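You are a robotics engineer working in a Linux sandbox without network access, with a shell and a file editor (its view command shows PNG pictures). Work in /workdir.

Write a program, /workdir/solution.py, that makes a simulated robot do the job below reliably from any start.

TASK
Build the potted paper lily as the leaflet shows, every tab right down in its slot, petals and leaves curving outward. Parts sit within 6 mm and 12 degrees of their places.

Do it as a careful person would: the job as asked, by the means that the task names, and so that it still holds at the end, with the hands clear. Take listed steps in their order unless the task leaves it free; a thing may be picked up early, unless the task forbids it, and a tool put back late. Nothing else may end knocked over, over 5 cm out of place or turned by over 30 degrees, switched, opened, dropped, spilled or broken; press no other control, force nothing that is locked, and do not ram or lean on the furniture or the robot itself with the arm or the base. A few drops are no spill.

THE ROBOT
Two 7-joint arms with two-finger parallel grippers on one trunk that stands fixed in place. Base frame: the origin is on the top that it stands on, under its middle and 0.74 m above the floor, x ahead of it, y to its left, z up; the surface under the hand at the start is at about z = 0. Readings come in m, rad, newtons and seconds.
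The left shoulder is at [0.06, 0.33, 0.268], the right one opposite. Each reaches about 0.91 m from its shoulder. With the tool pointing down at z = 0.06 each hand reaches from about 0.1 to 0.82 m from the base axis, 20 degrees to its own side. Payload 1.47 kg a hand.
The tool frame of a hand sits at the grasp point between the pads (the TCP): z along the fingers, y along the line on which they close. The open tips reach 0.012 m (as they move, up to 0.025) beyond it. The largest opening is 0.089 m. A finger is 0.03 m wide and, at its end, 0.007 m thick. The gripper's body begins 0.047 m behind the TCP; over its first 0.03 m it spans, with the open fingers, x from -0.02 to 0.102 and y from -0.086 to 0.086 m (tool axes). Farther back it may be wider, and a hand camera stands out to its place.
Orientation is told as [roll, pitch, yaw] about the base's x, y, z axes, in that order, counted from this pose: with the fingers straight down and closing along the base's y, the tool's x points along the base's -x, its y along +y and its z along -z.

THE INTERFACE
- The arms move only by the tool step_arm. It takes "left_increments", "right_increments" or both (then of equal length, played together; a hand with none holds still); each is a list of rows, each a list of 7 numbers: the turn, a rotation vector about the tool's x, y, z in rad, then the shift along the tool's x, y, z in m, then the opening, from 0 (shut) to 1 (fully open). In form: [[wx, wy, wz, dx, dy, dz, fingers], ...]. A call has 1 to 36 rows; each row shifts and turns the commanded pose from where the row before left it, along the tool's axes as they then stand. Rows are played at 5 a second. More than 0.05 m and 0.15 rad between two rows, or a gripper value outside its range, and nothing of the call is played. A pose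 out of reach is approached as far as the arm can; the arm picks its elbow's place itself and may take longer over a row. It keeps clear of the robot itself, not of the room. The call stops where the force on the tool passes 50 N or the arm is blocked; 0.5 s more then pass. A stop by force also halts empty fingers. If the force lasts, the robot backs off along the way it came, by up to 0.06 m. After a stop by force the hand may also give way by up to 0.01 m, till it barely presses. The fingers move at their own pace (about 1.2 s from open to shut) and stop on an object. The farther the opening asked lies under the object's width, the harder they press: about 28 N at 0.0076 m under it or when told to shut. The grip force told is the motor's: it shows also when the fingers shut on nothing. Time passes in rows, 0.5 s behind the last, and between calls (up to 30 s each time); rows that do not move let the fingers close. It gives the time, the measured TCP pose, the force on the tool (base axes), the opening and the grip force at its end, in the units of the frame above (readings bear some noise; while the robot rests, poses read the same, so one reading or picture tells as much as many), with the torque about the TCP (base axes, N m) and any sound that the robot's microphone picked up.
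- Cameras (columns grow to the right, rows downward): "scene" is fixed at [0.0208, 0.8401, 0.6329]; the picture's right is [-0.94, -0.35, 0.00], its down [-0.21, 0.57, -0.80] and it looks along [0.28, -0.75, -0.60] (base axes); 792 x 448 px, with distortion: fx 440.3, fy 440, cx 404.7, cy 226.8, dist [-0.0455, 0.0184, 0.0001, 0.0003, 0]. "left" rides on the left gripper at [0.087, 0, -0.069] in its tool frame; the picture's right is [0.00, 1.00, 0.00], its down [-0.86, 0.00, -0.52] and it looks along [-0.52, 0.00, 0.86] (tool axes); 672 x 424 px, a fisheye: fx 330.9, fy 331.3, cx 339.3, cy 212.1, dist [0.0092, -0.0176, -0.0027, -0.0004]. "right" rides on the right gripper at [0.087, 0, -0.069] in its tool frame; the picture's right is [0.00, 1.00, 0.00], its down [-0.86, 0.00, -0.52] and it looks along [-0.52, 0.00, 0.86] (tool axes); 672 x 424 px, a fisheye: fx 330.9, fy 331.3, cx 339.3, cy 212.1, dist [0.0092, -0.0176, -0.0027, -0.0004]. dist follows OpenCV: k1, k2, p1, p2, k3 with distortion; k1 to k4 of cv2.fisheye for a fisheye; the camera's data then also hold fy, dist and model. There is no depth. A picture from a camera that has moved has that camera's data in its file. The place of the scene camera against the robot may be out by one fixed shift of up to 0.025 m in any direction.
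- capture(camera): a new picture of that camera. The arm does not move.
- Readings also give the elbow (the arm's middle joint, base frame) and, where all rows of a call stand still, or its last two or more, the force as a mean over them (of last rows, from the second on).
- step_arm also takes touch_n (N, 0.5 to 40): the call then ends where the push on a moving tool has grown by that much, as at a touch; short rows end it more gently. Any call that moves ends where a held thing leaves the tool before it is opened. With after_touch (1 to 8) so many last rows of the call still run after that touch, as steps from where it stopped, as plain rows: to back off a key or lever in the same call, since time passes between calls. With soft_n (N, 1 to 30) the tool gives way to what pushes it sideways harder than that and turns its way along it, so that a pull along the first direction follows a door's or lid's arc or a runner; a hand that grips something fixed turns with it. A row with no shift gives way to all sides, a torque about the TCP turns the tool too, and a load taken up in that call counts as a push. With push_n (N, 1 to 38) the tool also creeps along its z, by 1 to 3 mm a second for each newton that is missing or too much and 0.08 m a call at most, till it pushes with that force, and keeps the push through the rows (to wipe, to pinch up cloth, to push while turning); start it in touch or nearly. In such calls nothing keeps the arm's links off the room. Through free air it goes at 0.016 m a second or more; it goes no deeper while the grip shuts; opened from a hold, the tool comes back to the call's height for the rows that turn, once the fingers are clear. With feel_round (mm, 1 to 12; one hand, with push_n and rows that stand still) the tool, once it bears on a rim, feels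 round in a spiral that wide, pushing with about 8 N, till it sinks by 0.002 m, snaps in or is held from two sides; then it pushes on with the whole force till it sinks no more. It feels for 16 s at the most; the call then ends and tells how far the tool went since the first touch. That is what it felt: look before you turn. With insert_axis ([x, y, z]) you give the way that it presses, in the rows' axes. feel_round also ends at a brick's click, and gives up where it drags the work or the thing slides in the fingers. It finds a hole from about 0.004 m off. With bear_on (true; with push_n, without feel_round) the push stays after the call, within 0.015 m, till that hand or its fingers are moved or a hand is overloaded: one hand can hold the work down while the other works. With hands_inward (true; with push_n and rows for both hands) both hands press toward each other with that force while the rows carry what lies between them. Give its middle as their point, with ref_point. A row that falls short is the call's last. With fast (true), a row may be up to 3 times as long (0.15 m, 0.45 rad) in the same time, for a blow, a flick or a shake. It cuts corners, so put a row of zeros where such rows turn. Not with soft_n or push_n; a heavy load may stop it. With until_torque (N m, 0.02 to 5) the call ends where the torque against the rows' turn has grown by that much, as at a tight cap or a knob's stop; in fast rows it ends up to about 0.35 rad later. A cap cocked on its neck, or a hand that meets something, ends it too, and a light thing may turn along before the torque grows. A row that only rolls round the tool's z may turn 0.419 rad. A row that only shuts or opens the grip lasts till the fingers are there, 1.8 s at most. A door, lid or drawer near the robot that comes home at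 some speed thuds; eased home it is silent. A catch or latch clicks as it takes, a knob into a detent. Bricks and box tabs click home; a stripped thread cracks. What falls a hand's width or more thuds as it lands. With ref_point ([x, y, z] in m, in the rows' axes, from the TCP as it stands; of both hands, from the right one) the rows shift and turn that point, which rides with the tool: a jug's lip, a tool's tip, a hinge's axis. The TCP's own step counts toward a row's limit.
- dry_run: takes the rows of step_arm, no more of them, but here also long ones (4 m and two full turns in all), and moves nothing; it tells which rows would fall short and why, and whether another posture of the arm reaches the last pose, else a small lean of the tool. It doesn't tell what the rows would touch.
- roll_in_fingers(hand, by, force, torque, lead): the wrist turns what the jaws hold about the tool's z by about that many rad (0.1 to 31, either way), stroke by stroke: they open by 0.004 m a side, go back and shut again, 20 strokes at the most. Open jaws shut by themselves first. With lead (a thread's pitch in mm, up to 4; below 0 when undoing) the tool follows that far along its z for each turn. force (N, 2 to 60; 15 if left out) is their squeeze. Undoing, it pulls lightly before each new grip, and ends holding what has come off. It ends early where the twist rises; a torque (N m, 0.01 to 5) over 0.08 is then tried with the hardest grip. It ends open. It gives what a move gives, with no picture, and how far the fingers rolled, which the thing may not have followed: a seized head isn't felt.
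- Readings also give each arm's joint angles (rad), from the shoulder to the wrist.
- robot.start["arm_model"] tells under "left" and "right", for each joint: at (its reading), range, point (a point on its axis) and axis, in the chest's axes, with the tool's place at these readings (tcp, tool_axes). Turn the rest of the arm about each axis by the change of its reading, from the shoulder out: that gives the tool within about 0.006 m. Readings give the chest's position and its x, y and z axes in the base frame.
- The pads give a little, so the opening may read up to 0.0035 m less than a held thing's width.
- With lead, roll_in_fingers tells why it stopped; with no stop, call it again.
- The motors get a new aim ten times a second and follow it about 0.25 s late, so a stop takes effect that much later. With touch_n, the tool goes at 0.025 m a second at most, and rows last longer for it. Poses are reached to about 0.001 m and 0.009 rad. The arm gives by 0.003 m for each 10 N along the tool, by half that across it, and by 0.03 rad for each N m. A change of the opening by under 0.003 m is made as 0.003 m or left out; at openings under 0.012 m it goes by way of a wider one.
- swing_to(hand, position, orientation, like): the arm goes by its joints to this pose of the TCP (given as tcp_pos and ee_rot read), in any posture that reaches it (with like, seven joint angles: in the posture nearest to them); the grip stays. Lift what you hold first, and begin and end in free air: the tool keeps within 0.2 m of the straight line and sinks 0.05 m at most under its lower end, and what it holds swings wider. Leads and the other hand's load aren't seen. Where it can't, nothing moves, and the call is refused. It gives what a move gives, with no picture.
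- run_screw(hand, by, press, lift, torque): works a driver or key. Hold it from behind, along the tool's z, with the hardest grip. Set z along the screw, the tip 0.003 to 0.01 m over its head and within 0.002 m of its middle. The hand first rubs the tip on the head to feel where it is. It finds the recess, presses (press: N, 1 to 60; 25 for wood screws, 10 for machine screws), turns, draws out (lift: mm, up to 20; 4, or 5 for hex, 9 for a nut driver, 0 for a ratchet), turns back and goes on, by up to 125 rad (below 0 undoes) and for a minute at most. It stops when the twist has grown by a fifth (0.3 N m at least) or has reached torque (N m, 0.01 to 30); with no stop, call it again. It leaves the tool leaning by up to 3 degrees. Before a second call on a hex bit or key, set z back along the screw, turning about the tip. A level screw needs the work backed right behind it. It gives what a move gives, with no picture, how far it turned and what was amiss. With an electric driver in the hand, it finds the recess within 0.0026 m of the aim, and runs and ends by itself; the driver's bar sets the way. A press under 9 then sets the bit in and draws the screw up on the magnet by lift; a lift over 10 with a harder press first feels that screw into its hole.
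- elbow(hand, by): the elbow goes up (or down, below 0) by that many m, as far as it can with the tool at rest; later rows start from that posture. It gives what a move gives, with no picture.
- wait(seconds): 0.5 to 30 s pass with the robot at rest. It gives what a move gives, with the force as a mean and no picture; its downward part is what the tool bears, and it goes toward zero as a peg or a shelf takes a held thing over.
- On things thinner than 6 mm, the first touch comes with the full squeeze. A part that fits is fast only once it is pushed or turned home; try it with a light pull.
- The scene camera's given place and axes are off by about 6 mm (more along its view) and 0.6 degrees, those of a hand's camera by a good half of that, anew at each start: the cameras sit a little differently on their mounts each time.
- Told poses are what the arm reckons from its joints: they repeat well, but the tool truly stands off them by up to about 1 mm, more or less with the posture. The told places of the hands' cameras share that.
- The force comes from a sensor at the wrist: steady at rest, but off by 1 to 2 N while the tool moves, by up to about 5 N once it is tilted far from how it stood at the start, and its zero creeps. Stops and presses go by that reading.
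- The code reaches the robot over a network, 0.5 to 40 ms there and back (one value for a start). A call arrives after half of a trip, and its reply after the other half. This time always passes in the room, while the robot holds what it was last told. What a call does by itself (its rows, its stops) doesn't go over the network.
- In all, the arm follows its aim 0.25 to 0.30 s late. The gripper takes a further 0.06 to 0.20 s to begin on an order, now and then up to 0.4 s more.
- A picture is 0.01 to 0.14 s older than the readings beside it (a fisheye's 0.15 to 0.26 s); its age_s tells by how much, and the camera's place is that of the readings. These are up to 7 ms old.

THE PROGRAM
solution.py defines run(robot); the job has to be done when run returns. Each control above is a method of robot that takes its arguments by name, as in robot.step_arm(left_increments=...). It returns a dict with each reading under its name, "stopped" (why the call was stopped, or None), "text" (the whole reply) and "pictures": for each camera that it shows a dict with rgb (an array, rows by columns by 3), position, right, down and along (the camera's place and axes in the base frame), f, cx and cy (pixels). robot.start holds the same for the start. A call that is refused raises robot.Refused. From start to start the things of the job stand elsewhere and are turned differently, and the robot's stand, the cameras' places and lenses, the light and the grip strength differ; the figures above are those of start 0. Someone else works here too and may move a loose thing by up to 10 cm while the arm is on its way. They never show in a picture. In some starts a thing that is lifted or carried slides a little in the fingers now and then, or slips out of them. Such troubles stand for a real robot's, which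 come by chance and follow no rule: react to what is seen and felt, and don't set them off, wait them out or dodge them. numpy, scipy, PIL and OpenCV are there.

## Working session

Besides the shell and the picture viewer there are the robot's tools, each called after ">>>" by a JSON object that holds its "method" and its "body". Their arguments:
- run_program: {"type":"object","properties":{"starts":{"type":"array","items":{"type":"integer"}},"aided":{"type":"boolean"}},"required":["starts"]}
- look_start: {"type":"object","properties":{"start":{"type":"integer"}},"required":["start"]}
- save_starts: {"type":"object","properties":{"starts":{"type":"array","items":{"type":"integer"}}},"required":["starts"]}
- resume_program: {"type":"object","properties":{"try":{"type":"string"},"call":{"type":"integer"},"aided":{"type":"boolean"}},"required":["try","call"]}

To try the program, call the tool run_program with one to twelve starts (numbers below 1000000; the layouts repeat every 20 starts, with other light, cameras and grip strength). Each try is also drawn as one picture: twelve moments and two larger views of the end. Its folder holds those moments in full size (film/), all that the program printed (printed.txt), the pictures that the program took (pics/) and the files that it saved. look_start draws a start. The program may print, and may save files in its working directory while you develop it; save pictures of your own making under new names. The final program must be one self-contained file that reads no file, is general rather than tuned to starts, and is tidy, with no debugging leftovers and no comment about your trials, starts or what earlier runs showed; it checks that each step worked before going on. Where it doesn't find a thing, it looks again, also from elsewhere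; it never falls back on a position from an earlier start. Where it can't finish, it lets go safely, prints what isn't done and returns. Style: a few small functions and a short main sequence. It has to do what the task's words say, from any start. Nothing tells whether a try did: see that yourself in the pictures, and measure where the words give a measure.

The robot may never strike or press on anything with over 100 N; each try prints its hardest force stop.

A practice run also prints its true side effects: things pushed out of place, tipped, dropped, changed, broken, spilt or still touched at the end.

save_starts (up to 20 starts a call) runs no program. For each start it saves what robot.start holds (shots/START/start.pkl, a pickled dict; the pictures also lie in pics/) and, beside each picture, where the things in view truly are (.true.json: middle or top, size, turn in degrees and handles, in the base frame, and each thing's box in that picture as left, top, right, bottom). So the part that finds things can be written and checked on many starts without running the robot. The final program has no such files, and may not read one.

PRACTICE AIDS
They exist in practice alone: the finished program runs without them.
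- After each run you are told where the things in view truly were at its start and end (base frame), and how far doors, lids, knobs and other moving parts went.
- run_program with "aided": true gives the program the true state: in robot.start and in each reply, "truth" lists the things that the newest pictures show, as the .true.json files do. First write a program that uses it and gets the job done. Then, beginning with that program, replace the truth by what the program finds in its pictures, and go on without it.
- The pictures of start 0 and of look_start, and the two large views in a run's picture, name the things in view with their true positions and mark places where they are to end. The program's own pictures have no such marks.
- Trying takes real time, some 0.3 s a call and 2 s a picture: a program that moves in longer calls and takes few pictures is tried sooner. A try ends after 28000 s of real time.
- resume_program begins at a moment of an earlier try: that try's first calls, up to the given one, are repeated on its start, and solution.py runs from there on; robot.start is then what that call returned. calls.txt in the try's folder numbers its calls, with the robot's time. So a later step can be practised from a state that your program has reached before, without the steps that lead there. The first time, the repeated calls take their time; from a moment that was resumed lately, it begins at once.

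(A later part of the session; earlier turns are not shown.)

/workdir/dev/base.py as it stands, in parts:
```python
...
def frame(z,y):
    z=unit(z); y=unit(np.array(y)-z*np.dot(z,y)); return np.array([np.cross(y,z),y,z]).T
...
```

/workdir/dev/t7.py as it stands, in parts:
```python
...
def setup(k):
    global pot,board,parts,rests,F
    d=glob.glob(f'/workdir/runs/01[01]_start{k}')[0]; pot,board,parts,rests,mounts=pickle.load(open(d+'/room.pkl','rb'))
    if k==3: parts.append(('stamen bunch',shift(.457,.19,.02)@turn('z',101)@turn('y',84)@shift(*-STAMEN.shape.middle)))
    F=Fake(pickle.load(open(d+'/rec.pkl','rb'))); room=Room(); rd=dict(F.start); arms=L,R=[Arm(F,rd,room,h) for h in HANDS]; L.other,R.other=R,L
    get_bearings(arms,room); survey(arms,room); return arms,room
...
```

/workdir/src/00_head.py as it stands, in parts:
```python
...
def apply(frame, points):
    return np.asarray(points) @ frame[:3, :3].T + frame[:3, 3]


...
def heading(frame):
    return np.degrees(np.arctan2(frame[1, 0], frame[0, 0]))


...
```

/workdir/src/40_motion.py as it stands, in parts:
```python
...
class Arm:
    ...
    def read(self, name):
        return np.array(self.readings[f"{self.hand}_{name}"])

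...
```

```bash
cd /workdir && cat src/20_vision.py src/50_survey.py
```

```text
# ---------------------------------------------------------------- pictures

def ramp(value, zero, one):
    return np.clip((value - zero) / (one - zero), 0, 1)


def colour_maps(image):
    """How surely each pixel shows a petal, green paper, the stamen, wood or the board's mat."""
    total = image.sum(2) + 4
    r, g, b = image.transpose(2, 0, 1) / total
    tests = [(ramp(r - b, 0.2, 0.4), ramp(r - g, 0.08, 0.18)),
             (ramp(g - b, 0.25, 0.4), ramp(g - r, 0.08, 0.16)),
             (ramp(g - b, 0.1, 0.17), ramp(g - r, -0.04, 0), ramp(r - b, 0.04, 0.12), ramp(g - r, 0.17, 0.11)),
             (ramp(r - g, 0, 0.025), ramp(r - b, 0.05, 0.1), ramp(r - b, 0.45, 0.35), ramp(g, 0.4, 0.38)),
             (ramp(g - r, 0.05, 0.11), ramp(g - b, 0.33, 0.25), ramp(g - b, 0.02, 0.05))]
    return np.array([np.min(test, 0) * ramp(total, 15, 35) for test in tests])


def sample(image, pixels):
    pixels = pixels.astype(np.float32)
    return cv2.remap(image, pixels[..., 0], pixels[..., 1], cv2.INTER_LINEAR, borderMode=cv2.BORDER_REPLICATE)


class View:
    """A fisheye picture with its camera, its colour maps and the pixels hidden by things already known."""

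    def __init__(self, picture, mount):
        axes = Rotation.from_matrix(np.array([picture["right"], picture["down"], picture["along"]]).T)
        self.told = pose(picture["position"], axes.as_matrix())
        self.frame = self.told @ mount
        self.focal = np.array([picture["f"], picture["fy"]])
        self.centre = np.array([picture["cx"], picture["cy"]])
        self.lens = np.r_[picture["dist"][::-1], 1]
        self.image = cv2.GaussianBlur(picture["rgb"].astype(np.float32), (0, 0), 0.6)
        self.size = np.array(self.image.shape[1::-1])
        self.maps = colour_maps(self.image)
        self.hidden = np.zeros(self.image.shape[:2], bool)

    @property
    def eye(self):
        return self.frame[:3, 3]

    def project(self, points):
        local = (points - self.eye) @ self.frame[:3, :3]
        aside = np.hypot(local[..., 0], local[..., 1]) + 1e-12
        angle = np.arctan2(aside, local[..., 2])
        bent = np.minimum(angle, 1.3)
        return local[..., :2] * (angle * np.polyval(self.lens, bent ** 2) / aside)[..., None] * self.focal + self.centre

    def rays(self, pixels):
        flat = (pixels - self.centre) / self.focal
        angle = radius = np.linalg.norm(flat, axis=-1, keepdims=True) + 1e-12
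        for _ in range(5):
            angle = radius / np.polyval(self.lens, np.minimum(angle, 1.3) ** 2)
        return np.concatenate([flat * np.sin(angle) / radius, np.cos(angle)], -1) @ self.frame[:3, :3].T

    def at_height(self, pixels, z):
        rays = self.rays(pixels)
        return self.eye + rays * ((z - self.eye[2]) / np.minimum(rays[..., 2:], -0.01))

    def within(self, pixels, border=3):
        return ((pixels > border) & (pixels < self.size - 1 - border)).all(-1)

    def shows(self, point):
        pixel = self.project(point)
        return self.within(pixel, 15) and not self.hidden[int(pixel[1]), int(pixel[0])]

    def silhouette(self, shape, frame, scale=1):
        pixels = self.project(apply(frame, shape.vertices))
        mask = np.zeros(self.size[::-1] * scale, np.uint8)
        corners = pixels[shape.faces]
        a, b = corners[:, 1] - corners[:, 0], corners[:, 2] - corners[:, 0]
        facing = shape.faces[a[:, 0] * b[:, 1] - a[:, 1] * b[:, 0] > 1e-9]
        triangles = np.round(((pixels[facing] + 0.5) * scale - 0.5) * 16).astype(np.int32)
        for triangle, colour in zip(triangles, shape.colours[facing[:, 0]].tolist()):
            cv2.fillConvexPoly(mask, triangle, 1 + colour, 8, 4)
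        return mask, pixels, facing

    def outline(self, shape, frame):
        """Points on a shape's outline (in its own frame), their pixels, outward normals and colours."""
        mask, pixels, facing = self.silhouette(shape, frame, 3)
        edges = np.vstack([facing[:, [0, 1]], facing[:, [1, 2]], facing[:, [2, 0]]])
        edges = edges[~np.isin(edges @ (len(pixels), 1), edges @ (1, len(pixels)))]
        lengths = np.linalg.norm(pixels[edges[:, 1]] - pixels[edges[:, 0]], axis=1)
        marks = np.arange(1, lengths.sum(), max(2.5, lengths.sum() / 700))
        which = np.searchsorted(np.cumsum(lengths), marks)
        share = ((np.cumsum(lengths)[which] - marks) / lengths[which])[:, None]
        a, b = edges[which].T
        points = shape.vertices[a] * share + shape.vertices[b] * (1 - share)
        spots, normals = self.project(apply(frame, points)), unit(pixels[b] - pixels[a])[:, ::-1] * (1, -1)
        free = self.within(spots, 5)
        for out in (0.8, 2):
            column, row = np.clip(np.round((spots + normals * out) * 3 + 1), 0, self.size * 3 - 1).astype(int).T
            free &= (mask[row, column] == 0) | (mask[row, column] > 1) & (shape.colours[a] == ORANGE)
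        return points[free], spots[free], normals[free], shape.colours[a[free]]

    def edges(self, spots, normals, colours, reach):
        """How far out along each normal that colour ends, and whether such an edge was found."""
        steps = np.arange(-reach - 3, reach + 3.1, 0.5)
        track = spots[:, None] + normals[:, None] * steps[:, None]
        inside = np.choose(colours[:, None], [sample(layer, track) for layer in self.maps[:3]])
        shades = sample(self.image, track)
        contrast = np.linalg.norm(shades[:, 8:-4] - shades[:, 4:-8], axis=2)
        drop = np.maximum(inside[:, 1:-11], inside[:, 4:-8]) - inside[:, 12:]
        peaks = (contrast[:, 1:-1] >= np.maximum(contrast[:, :-2], contrast[:, 2:])) & (drop[:, 1:-1] > 0.4)
        merit = peaks * contrast[:, 1:-1] * np.exp(-(steps[7:-7] / reach) ** 2)
        rows, best = np.arange(len(spots)), merit.argmax(1)
        before, at, after = (contrast[rows, best + k] for k in range(3))
        return steps[7 + best] + 0.25 * (before - after) / np.minimum(before - 2 * at + after, -1e-6), merit.any(1)

    def hide(self, mask):
        self.hidden |= mask > 0

    def hide_spheres(self, spheres):
        mask = np.zeros(self.hidden.shape, np.uint8)
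        radii = self.focal[0] * spheres[:, 3] / np.linalg.norm(spheres[:, :3] - self.eye, axis=1)
        for pixel, radius in zip(self.project(spheres[:, :3]), radii):
            cv2.circle(mask, np.round(pixel).astype(int), int(1.15 * radius + 2), 1, -1)
        self.hide(mask & (self.maps[:3].max(0) < 0.3))

    def hide_shape(self, shape, frame):
        self.hide(cv2.dilate(self.silhouette(shape, frame)[0], np.ones((5, 5), np.uint8)))


def refine(shape, frame, views, reaches=(8, 6, 4, 3, 2, 2)):
    """The pose near this one in which a shape's outline fits the pictures, and the share that fits in each."""
    pivot, moved = shift(*shape.middle), np.zeros(6)
    stiffness = np.diag(np.repeat([200.0, 10.0], 3) ** 2)
    for reach in reaches:
        rows, shares = [np.zeros((0, 8))], np.full(len(views), np.nan)
        for index, view in enumerate(views):
            points, spots, normals, colours = view.outline(shape, frame)
            if len(points) < 15:
                continue
            miss, found = view.edges(spots, normals, colours, reach + 0.5)
            shown = found | (sample(view.hidden.astype(np.float32), spots[None])[0] == 0) & (points[:, 2] > 0)
            if shown.sum() >= 15:
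                shares[index] = (found & (np.abs(miss) < 1.3)).sum() / shown.sum()
            nudged = [view.project(apply(frame @ pivot @ nudge @ inv(pivot), points)) for nudge in twist(np.eye(6) * 1e-5)]
            slopes = ((np.array(nudged) - spots) * normals).sum(2).T / 1e-5
            rows.append(np.c_[slopes, miss, np.where(points[:, 2] < 8 * MM, 3, 1)][found])
        rows, step = np.vstack(rows), np.zeros(6)
        slopes, misses, weights = rows[:, :6], rows[:, 6], rows[:, 7]
        for _ in range(4):
            weighted = slopes.T * weights / (1 + ((misses - slopes @ step) / (0.3 * reach)) ** 2)
            step = np.linalg.solve(weighted @ slopes + stiffness, weighted @ misses - stiffness @ moved)
        frame, moved = frame @ pivot @ twist(step) @ inv(pivot), moved + step
    return frame, shares


def cover(shape, frames, views, layers):
    """For each pose, how much more of the shape falls on its own colours than beside them."""
    total = np.zeros(len(frames))
    dots = (shape.dots - shape.middle) @ frames[:, :3, :3].swapaxes(1, 2) + frames[:, None, :3, 3]
    for view, layer in zip(views, layers):
        toward = np.einsum("nab,na->nb", frames[:, :3, :3], unit(view.eye - frames[:, :3, 3]))
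        column, row = np.clip(view.project(dots) + 0.5, 0, view.size - 1).astype(int).transpose(2, 0, 1)
        total += (np.maximum(toward @ shape.normals.T, 0.05) * layer[shape.dot_colours, row, column]).sum(1)
    return total


def evidence(view, spread):
    """Maps that are positive on each colour, negative beside it and zero where nothing is seen."""
    layers = [cv2.GaussianBlur(cv2.dilate(layer * ~view.hidden, np.ones((spread, spread))), (0, 0), spread / 2)
              for layer in view.maps[:3]]
    return (np.array(layers) - 0.45) * np.pad(~view.hidden[1:-1, 1:-1], 1)


def recognise(shape, views, place, like=None):
    """Seeks the pose of a shape near a place, in any attitude or in one like the given; gives what refine gives."""
    spins = Rotation.random(2500, random_state=rng).as_rotvec() if like is None else rng.normal(0, 0.25, (2500, 3))
    frames = shift(*place) @ twist(np.c_[rng.normal(0, 4 * MM, (2500, 3)), spins])
    frames = frames[:, None] if like is None else frames[:, None] @ pose(axes=like[:3, :3])
    for keep, size, spread in zip((60, 50, 40, 30, 20, 12, 8), (1, 0.8, 0.6, 0.45, 0.3, 0.2, 0.12), (7, 5, 5, 3, 3, 3, 1)):
        scores = cover(shape, frames.reshape(-1, 4, 4), views, [evidence(view, spread) for view in views])
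        scores = scores.reshape(frames.shape[:2])
        best = np.argsort(-scores.max(1))[:keep]
        leaders = frames[best, scores.argmax(1)[best]]
        noise = rng.normal(0, size, (900 // keep, 6)) * np.repeat([6 * MM, 0.2], 3)
        frames = leaders[:, None] @ twist(np.vstack([np.zeros(6), noise]))
    distinct = [a for count, a in enumerate(leaders) if all(gap(a, b)[1] > 25 for b in leaders[:count])]
    fits = [refine(shape, frame @ shift(*-shape.middle), views) for frame in distinct[:4]]
    return max(fits, key=lambda fit: np.nansum(fit[1]))


def clusters(views, colour, points):
    """Places, the likeliest first, at which all the views that see them show this colour."""
    votes = []
    for view in views:
        pixels = view.project(points)
        column, row = np.clip(pixels + 0.5, 0, view.size - 1).astype(int).T
        layer = cv2.dilate(view.maps[colour] * ~view.hidden, np.ones((5, 5)))
        votes.append(np.where(view.within(pixels) & ~view.hidden[row, column], np.sign(layer[row, column] - 0.6), 0))
    ayes, noes = (np.array(votes) > 0).sum(0), (np.array(votes) < 0).sum(0)
    points = points[ayes >= 2 + 2 * noes]
    while len(points) > 5:
        tree = cKDTree(points)
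        densest = points[tree.query_ball_point(points, 0.025, return_length=True).argmax()]
        near = np.linalg.norm(points - densest, axis=1) < 0.045
        if near.sum() < 6:
            break
        yield points[near].mean(0)
        points = points[~near]


def plan_view(view, frame, half, pitch):
    """The picture as it lies on the xy plane of a frame: its green channel, and how surely that is green paper."""
    x, y = np.meshgrid(*(np.arange(-round(h / pitch), round(h / pitch) + 1) * pitch for h in half))
    pixels = view.project(apply(frame, np.stack([x, y, 0 * x], -1)))
    return sample(view.image[..., 1], pixels), sample(view.maps[GREEN], pixels) * view.within(pixels)


def pattern(holes, half, pitch):
    """How these holes look from above: light, with the holes dark."""
    x, y = np.meshgrid(*(np.arange(-round(h / pitch), round(h / pitch) + 1) * pitch for h in half))
    points, light = np.stack([x, y, 0 * x], -1), np.ones(x.shape)
    for frame, is_round in holes:
        local = np.abs(apply(inv(frame), points)[..., :2])
        outside = np.linalg.norm(local, axis=-1) - 3.1 * MM if is_round else (local - (2.1 * MM, 5.1 * MM)).max(-1)
        light = np.minimum(light, ramp(outside, -0.7 * MM, 0.7 * MM))
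    return light.astype(np.float32)


def spot_hole(view, frame, is_round, reach):
    """Where the hole expected at this pose truly is, or None if it is not seen there."""
    pitch, half = 0.1 * MM, np.array([4.6, 4.6] if is_round else [3.6, 6.6]) * MM
    if not view.within(view.project(frame[:3, 3]), 12):
        return None
    shades = plan_view(view, frame, half + reach, pitch)[0]
    match = cv2.matchTemplate(shades, pattern([(np.eye(4), is_round)], half, pitch), cv2.TM_CCOEFF_NORMED)
    _, score, _, best = cv2.minMaxLoc(match)
    offset = (np.array(best) - (np.array(match.shape[::-1]) - 1) / 2) * pitch
    return apply(frame, np.r_[offset, 0]) if score > 0.8 and np.abs(offset).max() < reach - pitch else None


def spot_head(view, centre, half):
    """The pose of the pot as its head shows it, but for sixths of a turn; None if the head is not seen."""
    pitch, found = 0.8 * MM, []
    shades, green = plan_view(view, shift(*centre, HEAD_HEIGHT), half, pitch)
    green = cv2.blur(green, (41, 41))[25:-25, 25:-25]
    for angle in range(0, 60, 5):
        holes = [(turn("z", angle) @ seat.frame, seat.kind is STAMEN) for seat in SEATS[1:]]
        match = cv2.matchTemplate(shades, pattern(holes, (0.02, 0.02), pitch), cv2.TM_CCOEFF_NORMED) * (green > 0.6)
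        _, score, _, best = cv2.minMaxLoc(match)
        offset = (np.array(best) - (np.array(match.shape[::-1]) - 1) / 2) * pitch
        found.append((score, shift(*(centre + offset)) @ turn("z", angle)))
    score, frame = max(found, key=lambda pair: pair[0])
    return frame if score > 0.55 else None
# ---------------------------------------------------------------- finding things

def look(arm, targets, azimuths, elevations, distance, rolls=(0, 60, -60, 120, -120, 180), beside=None):
    """A picture from the handiest of these viewpoints."""
    poses = [sight(*way, distance, roll) for *way, roll in itertools.product(targets, azimuths, elevations, rolls)]
    arm.go(arm.plan(poses, beside=beside, margin=0.015))
    return arm.snap()


def take_turn(arm):
    arm.other.park()
    return arm


def first_sight(arms):
    """The pot's pose but for sixths of a turn, and the view that showed it."""
    for x, y in ((0.28, 0.2), (0.33, 0.12), (0.25, 0.32), (0.3, 0.03)):
        for arm in arms:
            with contextlib.suppress(Setback):
                view = look(arm, [(x, arm.side * y, 0)], [180], [90], 0.46, (0, 180), arm.other.body(arm.other.posture))
                head = spot_head(view, np.array([0.3, arm.side * y]), (0.22, 0.45))
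                if head is not None:
                    return head, view
    raise Setback("the pot is not to be seen")


def fit_board(views, guess):
    """The board's pose, by its wooden racks and the rim of its mat."""
    square = np.stack(np.meshgrid(np.linspace(-1, 1, 5), np.linspace(-1, 1, 21), 1), -1).reshape(-1, 3)
    wood = np.vstack([apply(frame, square * half * (0.9, 0.95, 1)) for frame, half in BOARD[1:]])
    rim, (frame, half) = square[np.abs(square[:, :2]).max(1) == 1], BOARD[0]
    tests = [(wood, WOOD, 1), *((apply(frame, rim * (half + (out, out, 0))), MAT, -np.sign(out)) for out in (-0.006, 0.006))]
    for size in (0.05, 0.02, 0.006, 0.002):
        frames = guess @ twist(np.vstack([np.zeros(6), rng.normal(0, size, (400, 6)) * (1, 1, 0, 0, 0, 2)]))
        scores = 0
        for view, (points, colour, sign) in itertools.product(views, tests):
            pixels = view.project(carried(frames, points))
            scores += sign * (sample(cv2.GaussianBlur(view.maps[colour], (0, 0), 1 + 150 * size), pixels)
                              * view.within(pixels)).mean(1)
        guess = frames[scores.argmax()]
    return guess


def calibrate(arm, views, pot):
    """Finds how the camera sits on its mount from views of the holes in the head; gives the pot's pose."""
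    sightings = []
    for view in views:
        head = spot_head(view, pot[:2, 3], (0.04, 0.04))
        if head is not None:
            head = head @ turn("z", 60 * round(heading(inv(head) @ pot) / 60))
            holes = [(seat, spot_hole(view, head @ seat.frame, seat.kind is STAMEN, 2.5 * MM)) for seat in SEATS[1:]]
            sightings += [(view, seat.frame[:3, 3], view.project(hole)) for seat, hole in holes if hole is not None]
    if len({id(view) for view, _, _ in sightings}) < 3:
        raise Setback("the head of the pot is not seen well enough")

    def misses(x):
        for view in views:
            view.frame = view.told @ twist(x[:6])
        placed = pot @ twist([x[6], x[7], x[8], 0, 0, x[9]])
        return np.concatenate([view.project(apply(placed, point)) - pixel for view, point, pixel in sightings]
                              + [x / (0.004, 0.004, 0.004, 0.006, 0.006, 0.006, 1, 1, 0.0005, 10)])

    x = least_squares(misses, np.zeros(10), x_scale=MM).x
    misses(x)
    arm.mount = twist(x[:6])
    return pot @ twist([x[6], x[7], 0, 0, 0, x[9]])


def face_soil_slot(pot, views):
    """The pot's pose, turned by that sixth which points its x at the slot in the soil."""
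    turns = [pot @ turn("z", angle) for angle in range(0, 360, 60)]
    votes = [sum(spot_hole(view, frame @ SEATS[0].frame, False, 2.5 * MM) is not None for view in views) for frame in turns]
    if max(votes) == 0:
        raise Setback("the slot in the soil is not to be seen")
    return turns[np.argmax(votes)]


def overview(arm, room, x=0.0):
    """Pictures from high over this arm's half of the table."""
    views = []
    for offsets in ((0.42, 0.36, 0.3), (0.14, 0.18, 0.22)):
        for offset in offsets:
            with contextlib.suppress(Setback):
                target = (0.24 + x, room.board[1, 3] + arm.side * offset, 0)
                views.append(look(arm, [target], [180], [90], 0.42, (0, 180, 30, -30, 150, -150)))
                break
    return views


def get_bearings(arms, room):
    """Finds the pot and the board, calibrates both cameras on the pot, and gives the views taken."""
    room.pot, view = first_sight(arms)
    room.board = fit_board([view], shift(*room.pot[:3, 3]))
    for arm in arms:
        y = arm.side * max(0.3, arm.side * room.board[1, 3] + 0.4)
        poses = [shift(0.27, y, 0.36) @ turn("z", angle) @ DOWN for angle in range(90, 271, 45)]
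        plan = arm.plan(poses, beside=arm.other.chain.column)
        arm.rest = plan.posture if plan else arm.rest
    views, pots = [], []
    for arm in arms:
        own, head = overview(take_turn(arm), room), room.pot[:3, 3] + (0, 0, HEAD_HEIGHT)
        for azimuth, distance in ((0, 0.15), (120, 0.2), (240, 0.15)):
            with contextlib.suppress(Setback):
                own.append(look(arm, [head], np.add(azimuth, (-25, 0, 25)), (55, 65), distance))
        pots.append(calibrate(arm, own, room.pot))
        views += own
    room.pot = face_soil_slot(pots[0] @ twist(untwist(inv(pots[0]) @ pots[1]) / 2), views)
    room.board = fit_board(views, room.board)
    return views


def hide_known(room, views, ignore=None):
    for view in views:
        view.hide_shape(POT, room.pot)
        for part in room.parts:
            if part is not ignore:
                view.hide_shape(part.kind.shape, part.frame)


def merit(shares):
    """How well a shape fits the better half of the views; others may show it hidden by things not yet known."""
    shares = np.sort(shares[~np.isnan(shares)])
    return shares[len(shares) // 2:].mean() if len(shares) else 0


def best_fit(trials):
    """The pose from the first of these fits that is good, else from the best one; None if that is poor, too."""
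    fits = []
    for trial in trials:
        frame, shares = trial()
        fits.append((merit(shares), frame))
        if merit(shares) > 0.78:
            break
    score, frame = max(fits, key=lambda fit: fit[0])
    return frame if score > 0.6 else None


def refit(room, part, views):
    """Sets a part's pose by pictures that should show it about where it is thought to be."""
    hide_known(room, views, part)
    shape = part.kind.shape
    frame = best_fit([lambda: refine(shape, part.frame, views), lambda: recognise(shape, views, part.middle, part.frame)])
    if frame is None:
        raise Setback(f"the {part.kind.name} is not where it should be")
    part.frame = frame


def find_parts(room, views):
    """Adds the parts that these views show and that are not yet known; gives places that deserve a closer look."""
    hide_known(room, views)
    grid = apply(room.board, np.mgrid[-0.37:0.22:0.008, -0.7:0.68:0.008, 0.006:0.2:0.008].reshape(3, -1).T)
    grid = grid[(grid[:, 2] < 0.1) | (np.linalg.norm(grid[:, :2] - room.pot[:2, 3], axis=1) < 0.11)]
    unclear = []
    for kind in (STAMEN, SPRAY, PETAL):
        failed = [np.full(3, np.inf)]
        while len(failed) < 8 and sum(part.kind is kind for part in room.parts) < sum(s.kind is kind for s in SEATS):
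            place = next((p for p in clusters(views, kind.colour, grid) if cdist([p], failed).min() > 0.02), None)
            if place is None:
                unclear += failed[1:]
                break
            showing = sorted((view for view in views if view.shows(place)), key=lambda v: np.linalg.norm(v.eye - place))
            frame = best_fit([functools.partial(recognise, kind.shape, showing[:4], place)] * 2)
            if frame is None:
                failed.append(place)
                continue
            room.parts.append(Part(kind, frame))
            for view in views:
                view.hide_shape(kind.shape, frame)
        else:
            unclear += failed[1:] * (len(failed) == 8)
    return unclear


def survey(arms, room, views=()):
    """Looks anew for the parts that are not in the pot, from ever more places while some are missing."""
    room.parts, room.floor = [part for part in room.parts if part.seat], 0.1
    views = list(views) or [view for arm in arms for view in overview(take_turn(arm), room)]
    unclear = find_parts(room, views)
    for x in (-0.1, 0.1):
        if len(room.parts) == len(SEATS):
            break
        for arm in arms:
            views += overview(take_turn(arm), room, x)
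            for place in [place for place in unclear if place[1] * arm.side > 0][:3]:
                with contextlib.suppress(Setback):
                    views.append(look(arm, [place], range(0, 360, 60), (60, 75), 0.27))
        unclear = find_parts(room, views)
    room.floor = 0
```

```bash
cd /workdir && cat dev/debug.py dev/fake.py dev/t7.py dev/t8.py dev/t4.py dev/build.sh; ls runs shots 2>/dev/null | head -80
```

```text
# ---- dev only: records every call so that a run can be replayed offline
import pickle, time, traceback
np.set_printoptions(precision=3, suppress=True, linewidth=200)
LOG = open('log.txt', 'w')
def log(*a):
    print(*a, file=LOG); LOG.flush()
class Recorder:
    def __init__(s, robot):
        s.robot, s.start, s.Refused, s.file, s.n, s.truth = robot, robot.start, robot.Refused, open('rec.pkl', 'wb'), 0, []
        s.save(robot.start)
    def save(s, x):
        if isinstance(x, dict) and x.get('pictures'):
            x = dict(x); x['pictures'] = {k: dict(p, rgb=cv2.imencode('.png', p['rgb'])[1]) for k, p in x['pictures'].items()}
        pickle.dump(x, s.file); s.file.flush()
    def __getattr__(s, name):
        def f(**kw):
            s.n += 1
            try: r = getattr(s.robot, name)(**kw)
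            except s.Refused as e:
                s.save((name, kw)); s.save(str(e)); log(s.n, name, 'REFUSED', e); raise
            s.save((name, kw)); s.save(r); s.truth = r.get('truth', s.truth)
            h = kw.get('hand') or ('left' if 'left_increments' in kw else 'right' if 'right_increments' in kw else None)
            if h and h + '_tcp_pos' in r:
                q = np.array(r[h + '_joint angles'])
                log(s.n, r['clock'], name[:5], h[0], np.array(r[h + '_tcp_pos']) * 1000, 'q', q.round(2), 'F', r[h + '_wrist_force'], 'w', r[h + '_width'], r[h + '_grasp_force'],
                    ('dq %.3f' % np.abs(q - kw['like']).max()) if 'like' in kw else '', r['stopped'] or '')
            elif name == 'capture': log(s.n, 'capture', kw['camera'])
            return r
        return f
def _tile(view, shape, frame, size=300):
    p = view.outline(shape, frame)[1]
    if len(p) < 2: return np.zeros((size, size, 3), np.uint8)
    m = (p.min(0) + p.max(0)) / 2; z = size / ((p.max(0) - p.min(0)).max() + 40); A = np.array([[z, 0, size / 2 - z * m[0]], [0, z, size / 2 - z * m[1]]])
    im = cv2.warpAffine((255 * (view.image[:, :, ::-1] / 255.) ** .7).astype(np.uint8), A, (size, size), flags=cv2.INTER_CUBIC)
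    for u in p[::2] * z + A[:, 2]: cv2.circle(im, tuple(np.round(u).astype(int)), 1, (255, 255, 0), -1)
    return im
REC = [None]; TILES = []
_refit, _run, _refine, _spot_hole = refit, run, refine, spot_hole
LAST = []
def refine(*a, **k):
    r = _refine(*a, **k); LAST.append(r[1]); return r
def refit(room, part, views):
    before = part.frame; LAST.clear(); ok = 'FAIL'
    try:
        _refit(room, part, views); ok = ''
    finally:
        d = untwist(inv(before) @ part.frame)
        log('   refit', len(TILES), part.kind.name, 'shares', np.array(LAST).ravel(), 'truth', truth_error(part), 'moved', d[:3] * 1000, np.degrees(d[3:]), ok)
        for v in views:
            t = _tile(v, part.kind.shape, part.frame, 220); cv2.putText(t, f'{len(TILES)} c{REC[0].n} {ok}', (4, 16), 0, .5, (255, 255, 255), 2); TILES.append(t)
        T = TILES + [0 * t] * (-len(TILES) % 8)
        cv2.imwrite('tiles.png', np.vstack([np.hstack(T[i:i + 8]) for i in range(0, len(T), 8)]))
def truth_error(part):
    v = part.kind.shape.vertices; c = apply(part.frame, (v.min(0) + v.max(0)) / 2 if part.kind is not STAMEN else (0, 0, .0355))
    T = [t for t in REC[0].truth if part.kind.name in t['name']]
    if not T: return None
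    t = min(T, key=lambda t: np.linalg.norm(t['centre'] - c))
    return ((c - t['centre']) * 1000).round(1), round(np.degrees(np.arccos(part.frame[2, 2])) - t['tilt'], 1)
def spot_hole(view, frame, is_round, reach):
    r = _spot_hole(view, frame, is_round, reach)
    if reach > 2.6 * MM: log('   hole', None if r is None else apply(inv(frame), r) * 1000, view.project(frame[:3, 3]))
    return r
_init = Setback.__init__
def _logged(s, *a):
    _init(s, *a); log('!! SETBACK', *a)
Setback.__init__ = _logged
def run(robot):
    REC[0] = Recorder(robot); t = time.time()
    _run(REC[0]); print('real', round(time.time() - t))
"""Kinematic stand-in for the robot with perfect sight: checks that every layout can be planned."""
import sys,glob,pickle,time,traceback; sys.path.insert(0,'/workdir/dev')
for f in sorted(glob.glob('/workdir/src/*.py')): exec(compile(open(f).read(),f,'exec'))
np.set_printoptions(precision=2,suppress=True,linewidth=170)
VERB='-v' in sys.argv
def log(*a):
    if VERB and 'lower' not in a[0]: print(*a)
K={k.name:k for k in (PETAL,SPRAY,STAMEN)}
class Fake:
    class Refused(Exception): pass
    def __init__(s,start): s.start=start; s.swings=0; s.low=1; s.travel=0
    def reply(s,a,q,T,w):
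        return {a.hand+'_joint angles':q,a.hand+'_tcp_pos':T[:3,3],a.hand+'_ee_rot':Rotation.from_matrix((T@inv(DOWN))[:3,:3]).as_euler('xyz'),a.hand+'_width':w,a.hand+'_mean force':np.zeros(3),'stopped':None}
    def swing_to(s,hand,position,orientation,like):
        a=s.arms[hand]; s.swings+=1; s.travel+=np.linalg.norm((like-a.posture)*REACH)
        if VERB: print('  swing',hand,np.array(position),np.array(like))
        return s.reply(a,np.array(like),pose(position,Rotation.from_euler('xyz',orientation).as_matrix())@DOWN,a.width)
    def step_arm(s,**kw):
        hand='left' if 'left_increments' in kw else 'right'; a=s.arms[hand]; q=a.posture; T=a.tool
        for row in kw[hand+'_increments']:
            assert np.linalg.norm(row[:3])<.15 and np.linalg.norm(row[3:6])<.05 and 0<=row[6]<=1,row
            T=T@twist(np.r_[row[3:6],row[:3]])
        assert len(kw[hand+'_increments'])<=36
        q,ok=a.chain.solve(T[None],q[None],0,10); q=q[0]
        if not ok[0] or (np.minimum(q-a.chain.low,a.chain.high-q)<.05).any(): print('   slide trouble',q)
        w=row[6]*.089
        if w<1e-4: w=a.width if a.load else s.held
        elif abs(w-.03)<1e-4: w=.034
        elif abs(w-.063)<1e-4: w=.07
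        return s.reply(a,q,T,w)
def refit(room,part,views):
    F.kind=part.kind
    part.frame=part.frame@twist(rng.normal(0,1,6)*np.repeat([.5*MM,.015],3))
def close_in(*a,_f=close_in):
    g=_f(*a); F.held=g.held; return g
def spot_hole(*a): return None
def lower(arm,seated): arm.slide(seated); return True
def survey(arms,room,views=()):
    if not room.parts: room.parts=[Part(K[n],f) for n,f in parts]
    room.floor=0
def get_bearings(arms,room):
    F.arms={a.hand:a for a in arms}; room.pot,room.board=pot,board; room.floor=0
    for a,r in zip(arms,rests): a.rest=r; F_.update(a=a); a.readings.update(F.reply(a,r,a.chain.tool_pose(r)[0],.089)); a.aim=a.tool
F_={}
_route=Arm.route
def route(s,goal,detour):
    try: return _route(s,goal,detour)
    except Setback:
        hand,beside=s.hand_shape(),s.other.body(s.other.posture); Q=np.linspace(s.posture,goal,12)
        print('   no route',s.hand,s.posture,goal,s.clearance(Q,hand,beside,s.load)*1000, s.tool[:3,3],s.chain.tool_pose(goal)[0,:3,3]); raise
Arm.route=route
def free_hands(arms,_f=free_hands):
    F.fails=getattr(F,'fails',0)+1
    if F.fails>2 and '-k' not in sys.argv: raise KeyboardInterrupt
    _f(arms)

Arm.snap=lambda s:None
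for k in [int(x) for x in sys.argv[1:] if x[0]!='-'] or range(20):
    d=glob.glob(f'/workdir/runs/01[01]_start{k}')[0]; pot,board,parts,rests,mounts=pickle.load(open(d+'/room.pkl','rb'))
    if k==3: parts.append(('stamen bunch',shift(.457,.19,.02)@turn('z',101)@turn('y',84)@shift(*-STAMEN.shape.middle)))
    F=Fake(pickle.load(open(d+'/rec.pkl','rb'))); t=time.time(); print('== start',k); 
    try: run(F)
    except KeyboardInterrupt: print('   ABORT')
    print('   swings',F.swings,'travel %.1f'%F.travel,'time %.0f'%(time.time()-t),flush=True)
exec(open('/workdir/dev/fake.py').read().split('for k in [int')[0])
def setup(k):
    global pot,board,parts,rests,F
    d=glob.glob(f'/workdir/runs/01[01]_start{k}')[0]; pot,board,parts,rests,mounts=pickle.load(open(d+'/room.pkl','rb'))
    if k==3: parts.append(('stamen bunch',shift(.457,.19,.02)@turn('z',101)@turn('y',84)@shift(*-STAMEN.shape.middle)))
    F=Fake(pickle.load(open(d+'/rec.pkl','rb'))); room=Room(); rd=dict(F.start); arms=L,R=[Arm(F,rd,room,h) for h in HANDS]; L.other,R.other=R,L
    get_bearings(arms,room); survey(arms,room); return arms,room
if __name__=='__main__':
  for k in map(int,sys.argv[1:]):
    arms,room=setup(k); out=[]
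    for seat in SEATS[:3]:
        for p in [p for p in room.parts if p.kind is seat.kind]:
            c=[cost_of(plan_grip(a,p,g)) for g in (p.kind.final,p.kind.passing) for a in arms]
            if min(c)>3 or (p.kind is STAMEN and min(c[:2])>10): print(k,p.kind.name,p.middle,'tilt %.0f'%np.degrees(np.arccos(p.frame[2,2])),'z',p.frame[:3,2],np.array(c),flush=True)
            if p.kind is not PETAL: p.frame=room.pot@seat.frame
exec(open('/workdir/dev/t7.py').read().split("if __name__")[0])
def why(arms,room,p,grips):
    tools=p.frame@np.array([g.frame for g in grips]); hands=np.array([hand_spheres(g.wide) for g in grips])
    S=np.array([carried(t,h) for t,h in zip(tools,hands)]); D=room.distance(S[...,:3],p)-S[...,3]; gaps=D.min(1); b=gaps.argmax()
    tab=apply(p.frame,[0,0,0]); low=apply(p.frame,p.kind.shape.vertices)[:,2].min()
    txt='tab %s low %.1f ok %d best %.1f at %s'%(tab*1000,low*1000,(gaps>MM).sum(),gaps[b]*1000,S[b,D[b].argmin(),:3])
    fit=np.flatnonzero(gaps>MM)[:60]
    if len(fit):
        for a in arms:
            a.chain.low[5]=-1.65; ch=np.repeat(fit,12); sd=a.seeds(tools[fit],12); sd[1::3,5]*=-.5
            q,ok=a.chain.solve(tools[ch],sd); a.chain.low[5]=.05
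            lim=(np.minimum(q-np.r_[a.chain.low[:5],-1.65,a.chain.low[6]],a.chain.high-q)>SPARE).all(1); sel=np.flatnonzero(ok&lim)
            c=np.array([a.clearance(q[[i]],hands[ch[i]],a.other.chain.column,p)[0] for i in sel[:150]]); good=sel[:150][c>MM]
            txt+='\n      %s ik %d lim %d clear %d'%(a.hand,ok.sum(),len(sel),len(good))
            if len(good): i=good[q[good,5].argmax()]; txt+=' maxq6 %s'%q[i]
    return txt
for arg in sys.argv[1:]:
    k,x,y=map(float,arg.split(',')); arms,room=setup(int(k)); p=min(room.parts,key=lambda p:np.linalg.norm(p.middle[:2]-(x,y)))
    print(arg,p.kind.name,why(arms,room,p,p.kind.final if p.kind is STAMEN else p.kind.passing))
from rec import *
K={k.name:k for k in (PETAL,SPRAY,STAMEN)}
def load(k):
    d=glob.glob(f'../runs/01[01]_start{k}')[0]; pot,board,parts,rests,mounts=pickle.load(open(d+'/room.pkl','rb'))
    s,R=records(d); views=[]
    class F: start=s
    rd=dict(s); room=Room(); arms=L,Rr=[Arm(F,rd,room,h) for h in HANDS]; L.other,Rr.other=Rr,L
    room.pot,room.board=pot,board
    for a,m,r in zip(arms,mounts,rests): a.mount,a.rest=m,r
    for (name,kw),r in R:
        if isinstance(r,str): continue
        rd.update(r)
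        if name=='capture':
            a=arms[HANDS.index(kw['camera'])]; a.call=lambda *x,**k: r
            views.append(a.snap())
    return room,views[1:],[Part(K[n],f) for n,f in parts],s['truth'],arms
if __name__=='__main__':
    _r=recognise; T=[]
    def recognise(shape,views,place,like=None):
        f,sh=_r(shape,views,place,like); print(len(views),place,sh,apply(f,shape.middle))
        if np.nanmin(np.r_[sh,1])<.6 or np.nanmedian(sh)<.7: T.extend([tile(v,shape,f,220) for v in views]+[np.zeros((220,220,3),np.uint8)]*(4-len(views)))
        return f,sh
    import lib; lib.recognise=recognise
    for k in map(int,sys.argv[1:]):
        room,views,parts,truth,arms=load(k); print(k); find_parts(room,views)
    sheet(T,8,'../view/a.png')
#!/bin/bash
# build.sh            -> clean solution.py
# build.sh a.py b.py  -> solution.py with dev files appended
cd /workdir
python3 - "$@" <<'P'
import sys,glob
parts=[open(f).read().strip('\n') for f in sorted(glob.glob('src/*.py'))+sys.argv[1:]]
open('solution.py','w').write('\n\n\n'.join(parts)+'\n')
P
python3 -m py_compile solution.py && wc -l solution.py
runs:
002_start0
003_start0
004_start0
005_start0
006_start0
006_start18
006_start3
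007_start0
007_start18
007_start3
008_start0
009_start0
009_start3
010_start1
010_start10
010_start11
010_start2
010_start4
010_start5
010_start6
010_start7
010_start8
010_start9
011_start0
011_start12
011_start13
011_start14
011_start15
011_start16
011_start17
011_start18
011_start19
011_start3

shots:
0
1
10
11
12
13
14
15
16
17
18
19
2
3
4
5
6
7
8
9
```

View /workdir/start0/pics/000_scene.png

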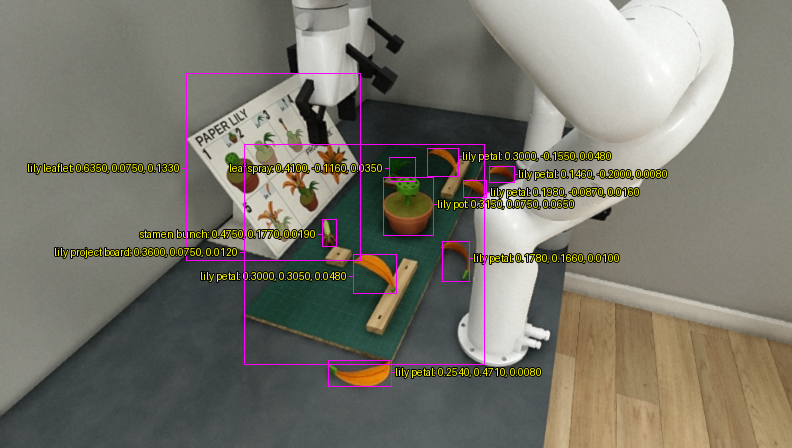

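```bash
cd /workdir && export OMP_NUM_THREADS=1 && cat > dev/t9.py <<'E'
exec(open('/workdir/dev/t7.py').read().split("if __name__")[0])
for k in range(20):
    arms,room=setup(k)
    print(k,'pot',room.pot[:2,3],'%.0f'%heading(room.pot),'shoulder',arms[0].chain.points[1],'board %.0f'%heading(room.board))
    for p in room.parts:
        up=p.frame[2,:3]
        if up[2]>.95: continue
        V=apply(p.frame,p.kind.shape.vertices)
        print('   ',p.kind.name[:6],(p.middle*1000).round(),'up',up,'shoulder z %.0f low %.1f'%(p.frame[2,3]*1000,V[:,2].min()*1000),'stemdir %.0f'%np.degrees(np.arctan2(p.frame[1,2],p.frame[0,2])))
E
python3 dev/t9.py
```

```text
0 pot [0.32 0.07] -90 shoulder [0.06 0.33 0.27] board -0
    stamen [473. 182.  19.] up [0.86 0.5  0.12] shoulder z 13 low 7.5 stemdir 125
    petal [ 186. -102.   17.] up [0.16 0.98 0.11] shoulder z 8 low 1.5 stemdir -98
    petal [245. 488.  11.] up [-0.2   0.96  0.21] shoulder z 8 low -3.8 stemdir 154
    petal [ 135. -216.   13.] up [-0.18  0.96  0.2 ] shoulder z 9 low -1.6 stemdir -93
    petal [166. 152.  13.] up [-0.09  0.97  0.22] shoulder z 6 low -1.8 stemdir -96
1 pot [ 0.32 -0.12] -90 shoulder [0.06 0.33 0.27] board 0
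    stamen [503. -48.  19.] up [-0.92 -0.36  0.16] shoulder z 12 low 6.4 stemdir 128
    petal [ 156. -448.   13.] up [-0.16  0.96  0.22] shoulder z 8 low -1.0 stemdir -130
2 pot [ 0.26 -0.07] -90 shoulder [0.06 0.33 0.27] board 0
    stamen [322. 128.  19.] up [-0.01  1.    0.08] shoulder z 16 low 8.0 stemdir 95
    petal [249. 310.  19.] up [-0.35  0.91  0.23] shoulder z 19 low 0.7 stemdir -0
    petal [  4. 149.  24.] up [-0.93 -0.33  0.16] shoulder z 42 low -22.0 stemdir -130
3 pot [0.31 0.18] -90 shoulder [0.06 0.33 0.27] board 0
    petal [210. 247.  18.] up [-0.23  0.91  0.35] shoulder z 9 low -0.4 stemdir 2
    petal [  96. -183.   14.] up [-0.18  0.96  0.22] shoulder z 9 low -0.6 stemdir -99
    petal [131.   1.  15.] up [-0.18  0.96  0.22] shoulder z 10 low 0.1 stemdir -128
    petal [201. 565.  14.] up [-0.21  0.94  0.28] shoulder z 7 low -1.5 stemdir -157
    stamen [457. 190.  20.] up [-0.99  0.    0.1 ] shoulder z 15 low 7.7 stemdir 101
4 pot [ 0.26 -0.07] -90 shoulder [0.06 0.33 0.27] board -0
    stamen [373.  43.  20.] up [-0.86 -0.51  0.08] shoulder z 16 low 8.4 stemdir 26
    petal [ 268. -465.   18.] up [0.25 0.97 0.07] shoulder z 9 low 1.2 stemdir -11
    petal [ 133. -243.   17.] up [0.18 0.98 0.11] shoulder z 8 low 1.4 stemdir -93
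    petal [ 79. 183.  13.] up [-0.18  0.96  0.23] shoulder z 7 low -1.5 stemdir -92
5 pot [0.32 0.03] -90 shoulder [0.06 0.33 0.27] board -0
    stamen [383. 159.  19.] up [0.84 0.53 0.1 ] shoulder z 15 low 8.9 stemdir -5
    petal [ 166. -153.   14.] up [0.04 0.98 0.17] shoulder z 6 low -1.8 stemdir -77
6 pot [0.32 0.07] -90 shoulder [0.06 0.33 0.27] board -0
    stamen [480. 121.  18.] up [-0.86  0.5   0.11] shoulder z 14 low 7.7 stemdir -127
    petal [178. -85.  19.] up [0.26 0.96 0.09] shoulder z 8 low 1.4 stemdir -53
    petal [227. 466.  12.] up [-0.18  0.96  0.23] shoulder z 7 low -2.6 stemdir 167
    petal [ 175. -198.   16.] up [-0.12  0.99  0.07] shoulder z 16 low -1.4 stemdir 178
    petal [144. 115.  13.] up [-0.17  0.96  0.24] shoulder z 7 low -1.2 stemdir -108
7 pot [ 0.31 -0.03] -90 shoulder [0.06 0.33 0.27] board 0
    stamen [499.  69.  16.] up [-0.87 -0.49 -0.  ] shoulder z 16 low 2.0 stemdir 1
    petal [ 176. -376.   16.] up [0.05 0.99 0.12] shoulder z 10 low 0.9 stemdir -86
    petal [116. 158.  14.] up [-0.19  0.95  0.24] shoulder z 8 low -0.4 stemdir -166
8 pot [0.31 0.03] -90 shoulder [0.06 0.33 0.27] board -0
    stamen [379. 134.  19.] up [0.87 0.48 0.1 ] shoulder z 15 low 8.9 stemdir 39
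    petal [ 238. -380.   12.] up [ 0.56  0.01 -0.83] shoulder z 33 low -0.2 stemdir 27
9 pot [0.26 0.08] -90 shoulder [0.06 0.33 0.27] board -0
    stamen [320. 294.  22.] up [ 0.02 -0.99  0.13] shoulder z 16 low 10.0 stemdir -168
    petal [ 287. -313.   15.] up [-0.36  0.85  0.38] shoulder z 9 low -1.5 stemdir 162
10 pot [0.32 0.03] -90 shoulder [0.06 0.33 0.27] board -0
    stamen [492. -94.  21.] up [-0.88  0.47  0.12] shoulder z 15 low 9.5 stemdir -110
    petal [ 317. -137.   73.] up [-0.55 -0.03  0.84] shoulder z 52 low 39.3 stemdir 174
    petal [221. 428.  14.] up [0.07 0.98 0.2 ] shoulder z 4 low -3.8 stemdir -160
11 pot [0.31 0.02] -90 shoulder [0.06 0.33 0.27] board 0
    stamen [489. -67.  18.] up [0.04 0.99 0.1 ] shoulder z 14 low 7.8 stemdir -89
    petal [217. 429.  12.] up [ 0.69  0.01 -0.72] shoulder z 24 low 0.3 stemdir -115
    petal [189. -76.  18.] up [0.28 0.95 0.1 ] shoulder z 7 low 0.3 stemdir -97
    petal [ 194. -313.   14.] up [-0.16  0.96  0.22] shoulder z 9 low 0.4 stemdir -119
    petal [177.  49.  15.] up [0.16 0.98 0.14] shoulder z 5 low -2.3 stemdir -91
12 pot [0.31 0.17] -90 shoulder [0.06 0.33 0.27] board 0
    stamen [376. 309.  17.] up [0.   0.99 0.11] shoulder z 13 low 7.0 stemdir -37
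    petal [129. -20.  14.] up [-0.18  0.96  0.23] shoulder z 9 low 0.1 stemdir -139
    petal [173. 243.  17.] up [-0.12  0.99  0.11] shoulder z 15 low 0.3 stemdir -159
    petal [ 92. 463.  13.] up [-0.18  0.96  0.2 ] shoulder z 9 low -2.0 stemdir -165
13 pot [0.31 0.07] -90 shoulder [0.06 0.33 0.27] board 0
    stamen [484.  53.  16.] up [-0.85 -0.52  0.08] shoulder z 13 low 5.1 stemdir -38
    petal [ 185. -291.   15.] up [0.15 0.98 0.11] shoulder z 7 low -0.2 stemdir -62
    petal [224. 479.  11.] up [ 0.57 -0.   -0.82] shoulder z 31 low -1.0 stemdir -153
    petal [208. 197.  20.] up [-0.48  0.79  0.39] shoulder z 16 low -1.2 stemdir 79
    petal [158. -83.  13.] up [-0.17  0.96  0.23] shoulder z 8 low -0.7 stemdir -110
14 pot [ 0.32 -0.02] -90 shoulder [0.06 0.33 0.27] board -0
    stamen [413.   2.  19.] up [-0.85  0.51  0.12] shoulder z 14 low 8.1 stemdir -179
    petal [463. 392.  16.] up [-0.11  0.99  0.08] shoulder z 16 low -0.7 stemdir 77
    petal [ 43. 157.  14.] up [-0.15  0.95  0.27] shoulder z 6 low -2.7 stemdir -122
    petal [ 152. -135.   13.] up [-0.19  0.96  0.22] shoulder z 9 low -1.1 stemdir -108
15 pot [ 0.26 -0.07] -90 shoulder [0.06 0.33 0.27] board 0
    stamen [407.  58.  20.] up [-0.86 -0.5   0.08] shoulder z 17 low 9.3 stemdir 2
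    petal [  59. -472.   14.] up [-0.11  0.96  0.24] shoulder z 7 low -1.2 stemdir -105
    petal [ 126. -150.   18.] up [-0.14  0.99  0.08] shoulder z 19 low 0.9 stemdir 172
16 pot [ 0.32 -0.03] -90 shoulder [0.06 0.33 0.27] board -0
    stamen [ 408. -142.   20.] up [-0.76  0.64  0.12] shoulder z 15 low 8.8 stemdir -172
    petal [  91. -163.   13.] up [-0.18  0.96  0.2 ] shoulder z 9 low -1.7 stemdir -133
    petal [ 234. -433.   17.] up [-0.1   0.99  0.09] shoulder z 16 low 0.3 stemdir -111
17 pot [ 0.26 -0.08] -90 shoulder [0.06 0.33 0.27] board -0
    stamen [439.  -8.  18.] up [0.1  0.99 0.07] shoulder z 15 low 6.2 stemdir 36
    petal [276. 333.  13.] up [-0.17  0.95  0.24] shoulder z 7 low -1.2 stemdir 131
18 pot [ 0.32 -0.22] -90 shoulder [0.06 0.33 0.27] board 0
    stamen [ 425. -146.   20.] up [-0.88 -0.46  0.09] shoulder z 16 low 8.5 stemdir 112
    petal [142. -68.  13.] up [-0.18  0.96  0.23] shoulder z 8 low -1.2 stemdir 172
    petal [ 132. -499.   14.] up [-0.18  0.95  0.26] shoulder z 7 low -1.2 stemdir -115
    petal [198. 218.  14.] up [-0.16  0.95  0.26] shoulder z 7 low -1.4 stemdir -167
19 pot [ 0.32 -0.13] -90 shoulder [0.06 0.33 0.27] board -0
    stamen [ 411. -213.   27.] up [-0.86  0.5  -0.02] shoulder z 27 low 11.8 stemdir 66
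    petal [218. 294.  12.] up [-0.06  0.98  0.21] shoulder z 5 low -3.0 stemdir -151
    petal [139. -95.  14.] up [-0.17  0.95  0.25] shoulder z 7 low -1.0 stemdir -119
```

```bash
cd /workdir && grep -h -B2 -A1 REFUSED runs/0*/log.txt | cut -c1-260 | head -50; cat dev/rec.py
```

```text
131 196.4 swing r [ 414.6 -329.2  349.4] q [ 0.11 -1.07 -0.03  2.86 -0.57  0.54 -1.66] F [-0.2, -0.2, -0.2] w 0.0473 0.0 dq 0.014 
132 198.2 swing r [ 411.8 -180.3  388.2] q [-0.07 -0.93  0.08  2.81 -1.52 -0.32 -0.87] F [0.0, 0.2, 0.2] w 0.0473 0.1 dq 0.027 
133 swing_to REFUSED it found no way there; nothing moved
!! SETBACK swing_to was refused: it found no way there; nothing moved
--
210 323.1 step_ r [ 114.7 -172.2   46.2] q [-0.52  0.7   1.86  2.86  2.3  -0.7  -2.5 ] F [-0.1, 0.2, 0.0] w 0.0055 26.5  
211 329.8 swing r [114.4 -43.6 165.2] q [-0.44  0.63  2.26  2.59  2.29 -0.87 -1.99] F [0.5, 0.1, 0.0] w 0.0055 26.6 dq 0.065 
212 swing_to REFUSED it found no way there; nothing moved
!! SETBACK swing_to was refused: it found no way there; nothing moved
213 333.9 swing r [245.4 219.7 276.1] q [-0.15  0.53  1.68  2.12  1.67 -0.3  -2.06] F [0.3, 0.2, 0.5] w 0.0055 26.9 dq 0.043 
214 swing_to REFUSED it found no way there; nothing moved
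!! SETBACK swing_to was refused: it found no way there; nothing moved
215 swing_to REFUSED it found no way there; nothing moved
!! SETBACK swing_to was refused: it found no way there; nothing moved
from lib import *
def records(path):
    f=open(path+'/rec.pkl','rb'); out=[]
    while True:
        try: out.append(pickle.load(f))
        except EOFError: break
    for x in out:
        if isinstance(x,dict):
            for p in (x.get('pictures') or {}).values(): p['rgb']=cv2.imdecode(p['rgb'],1)
    return out[0], list(zip(out[1::2],out[2::2]))
```

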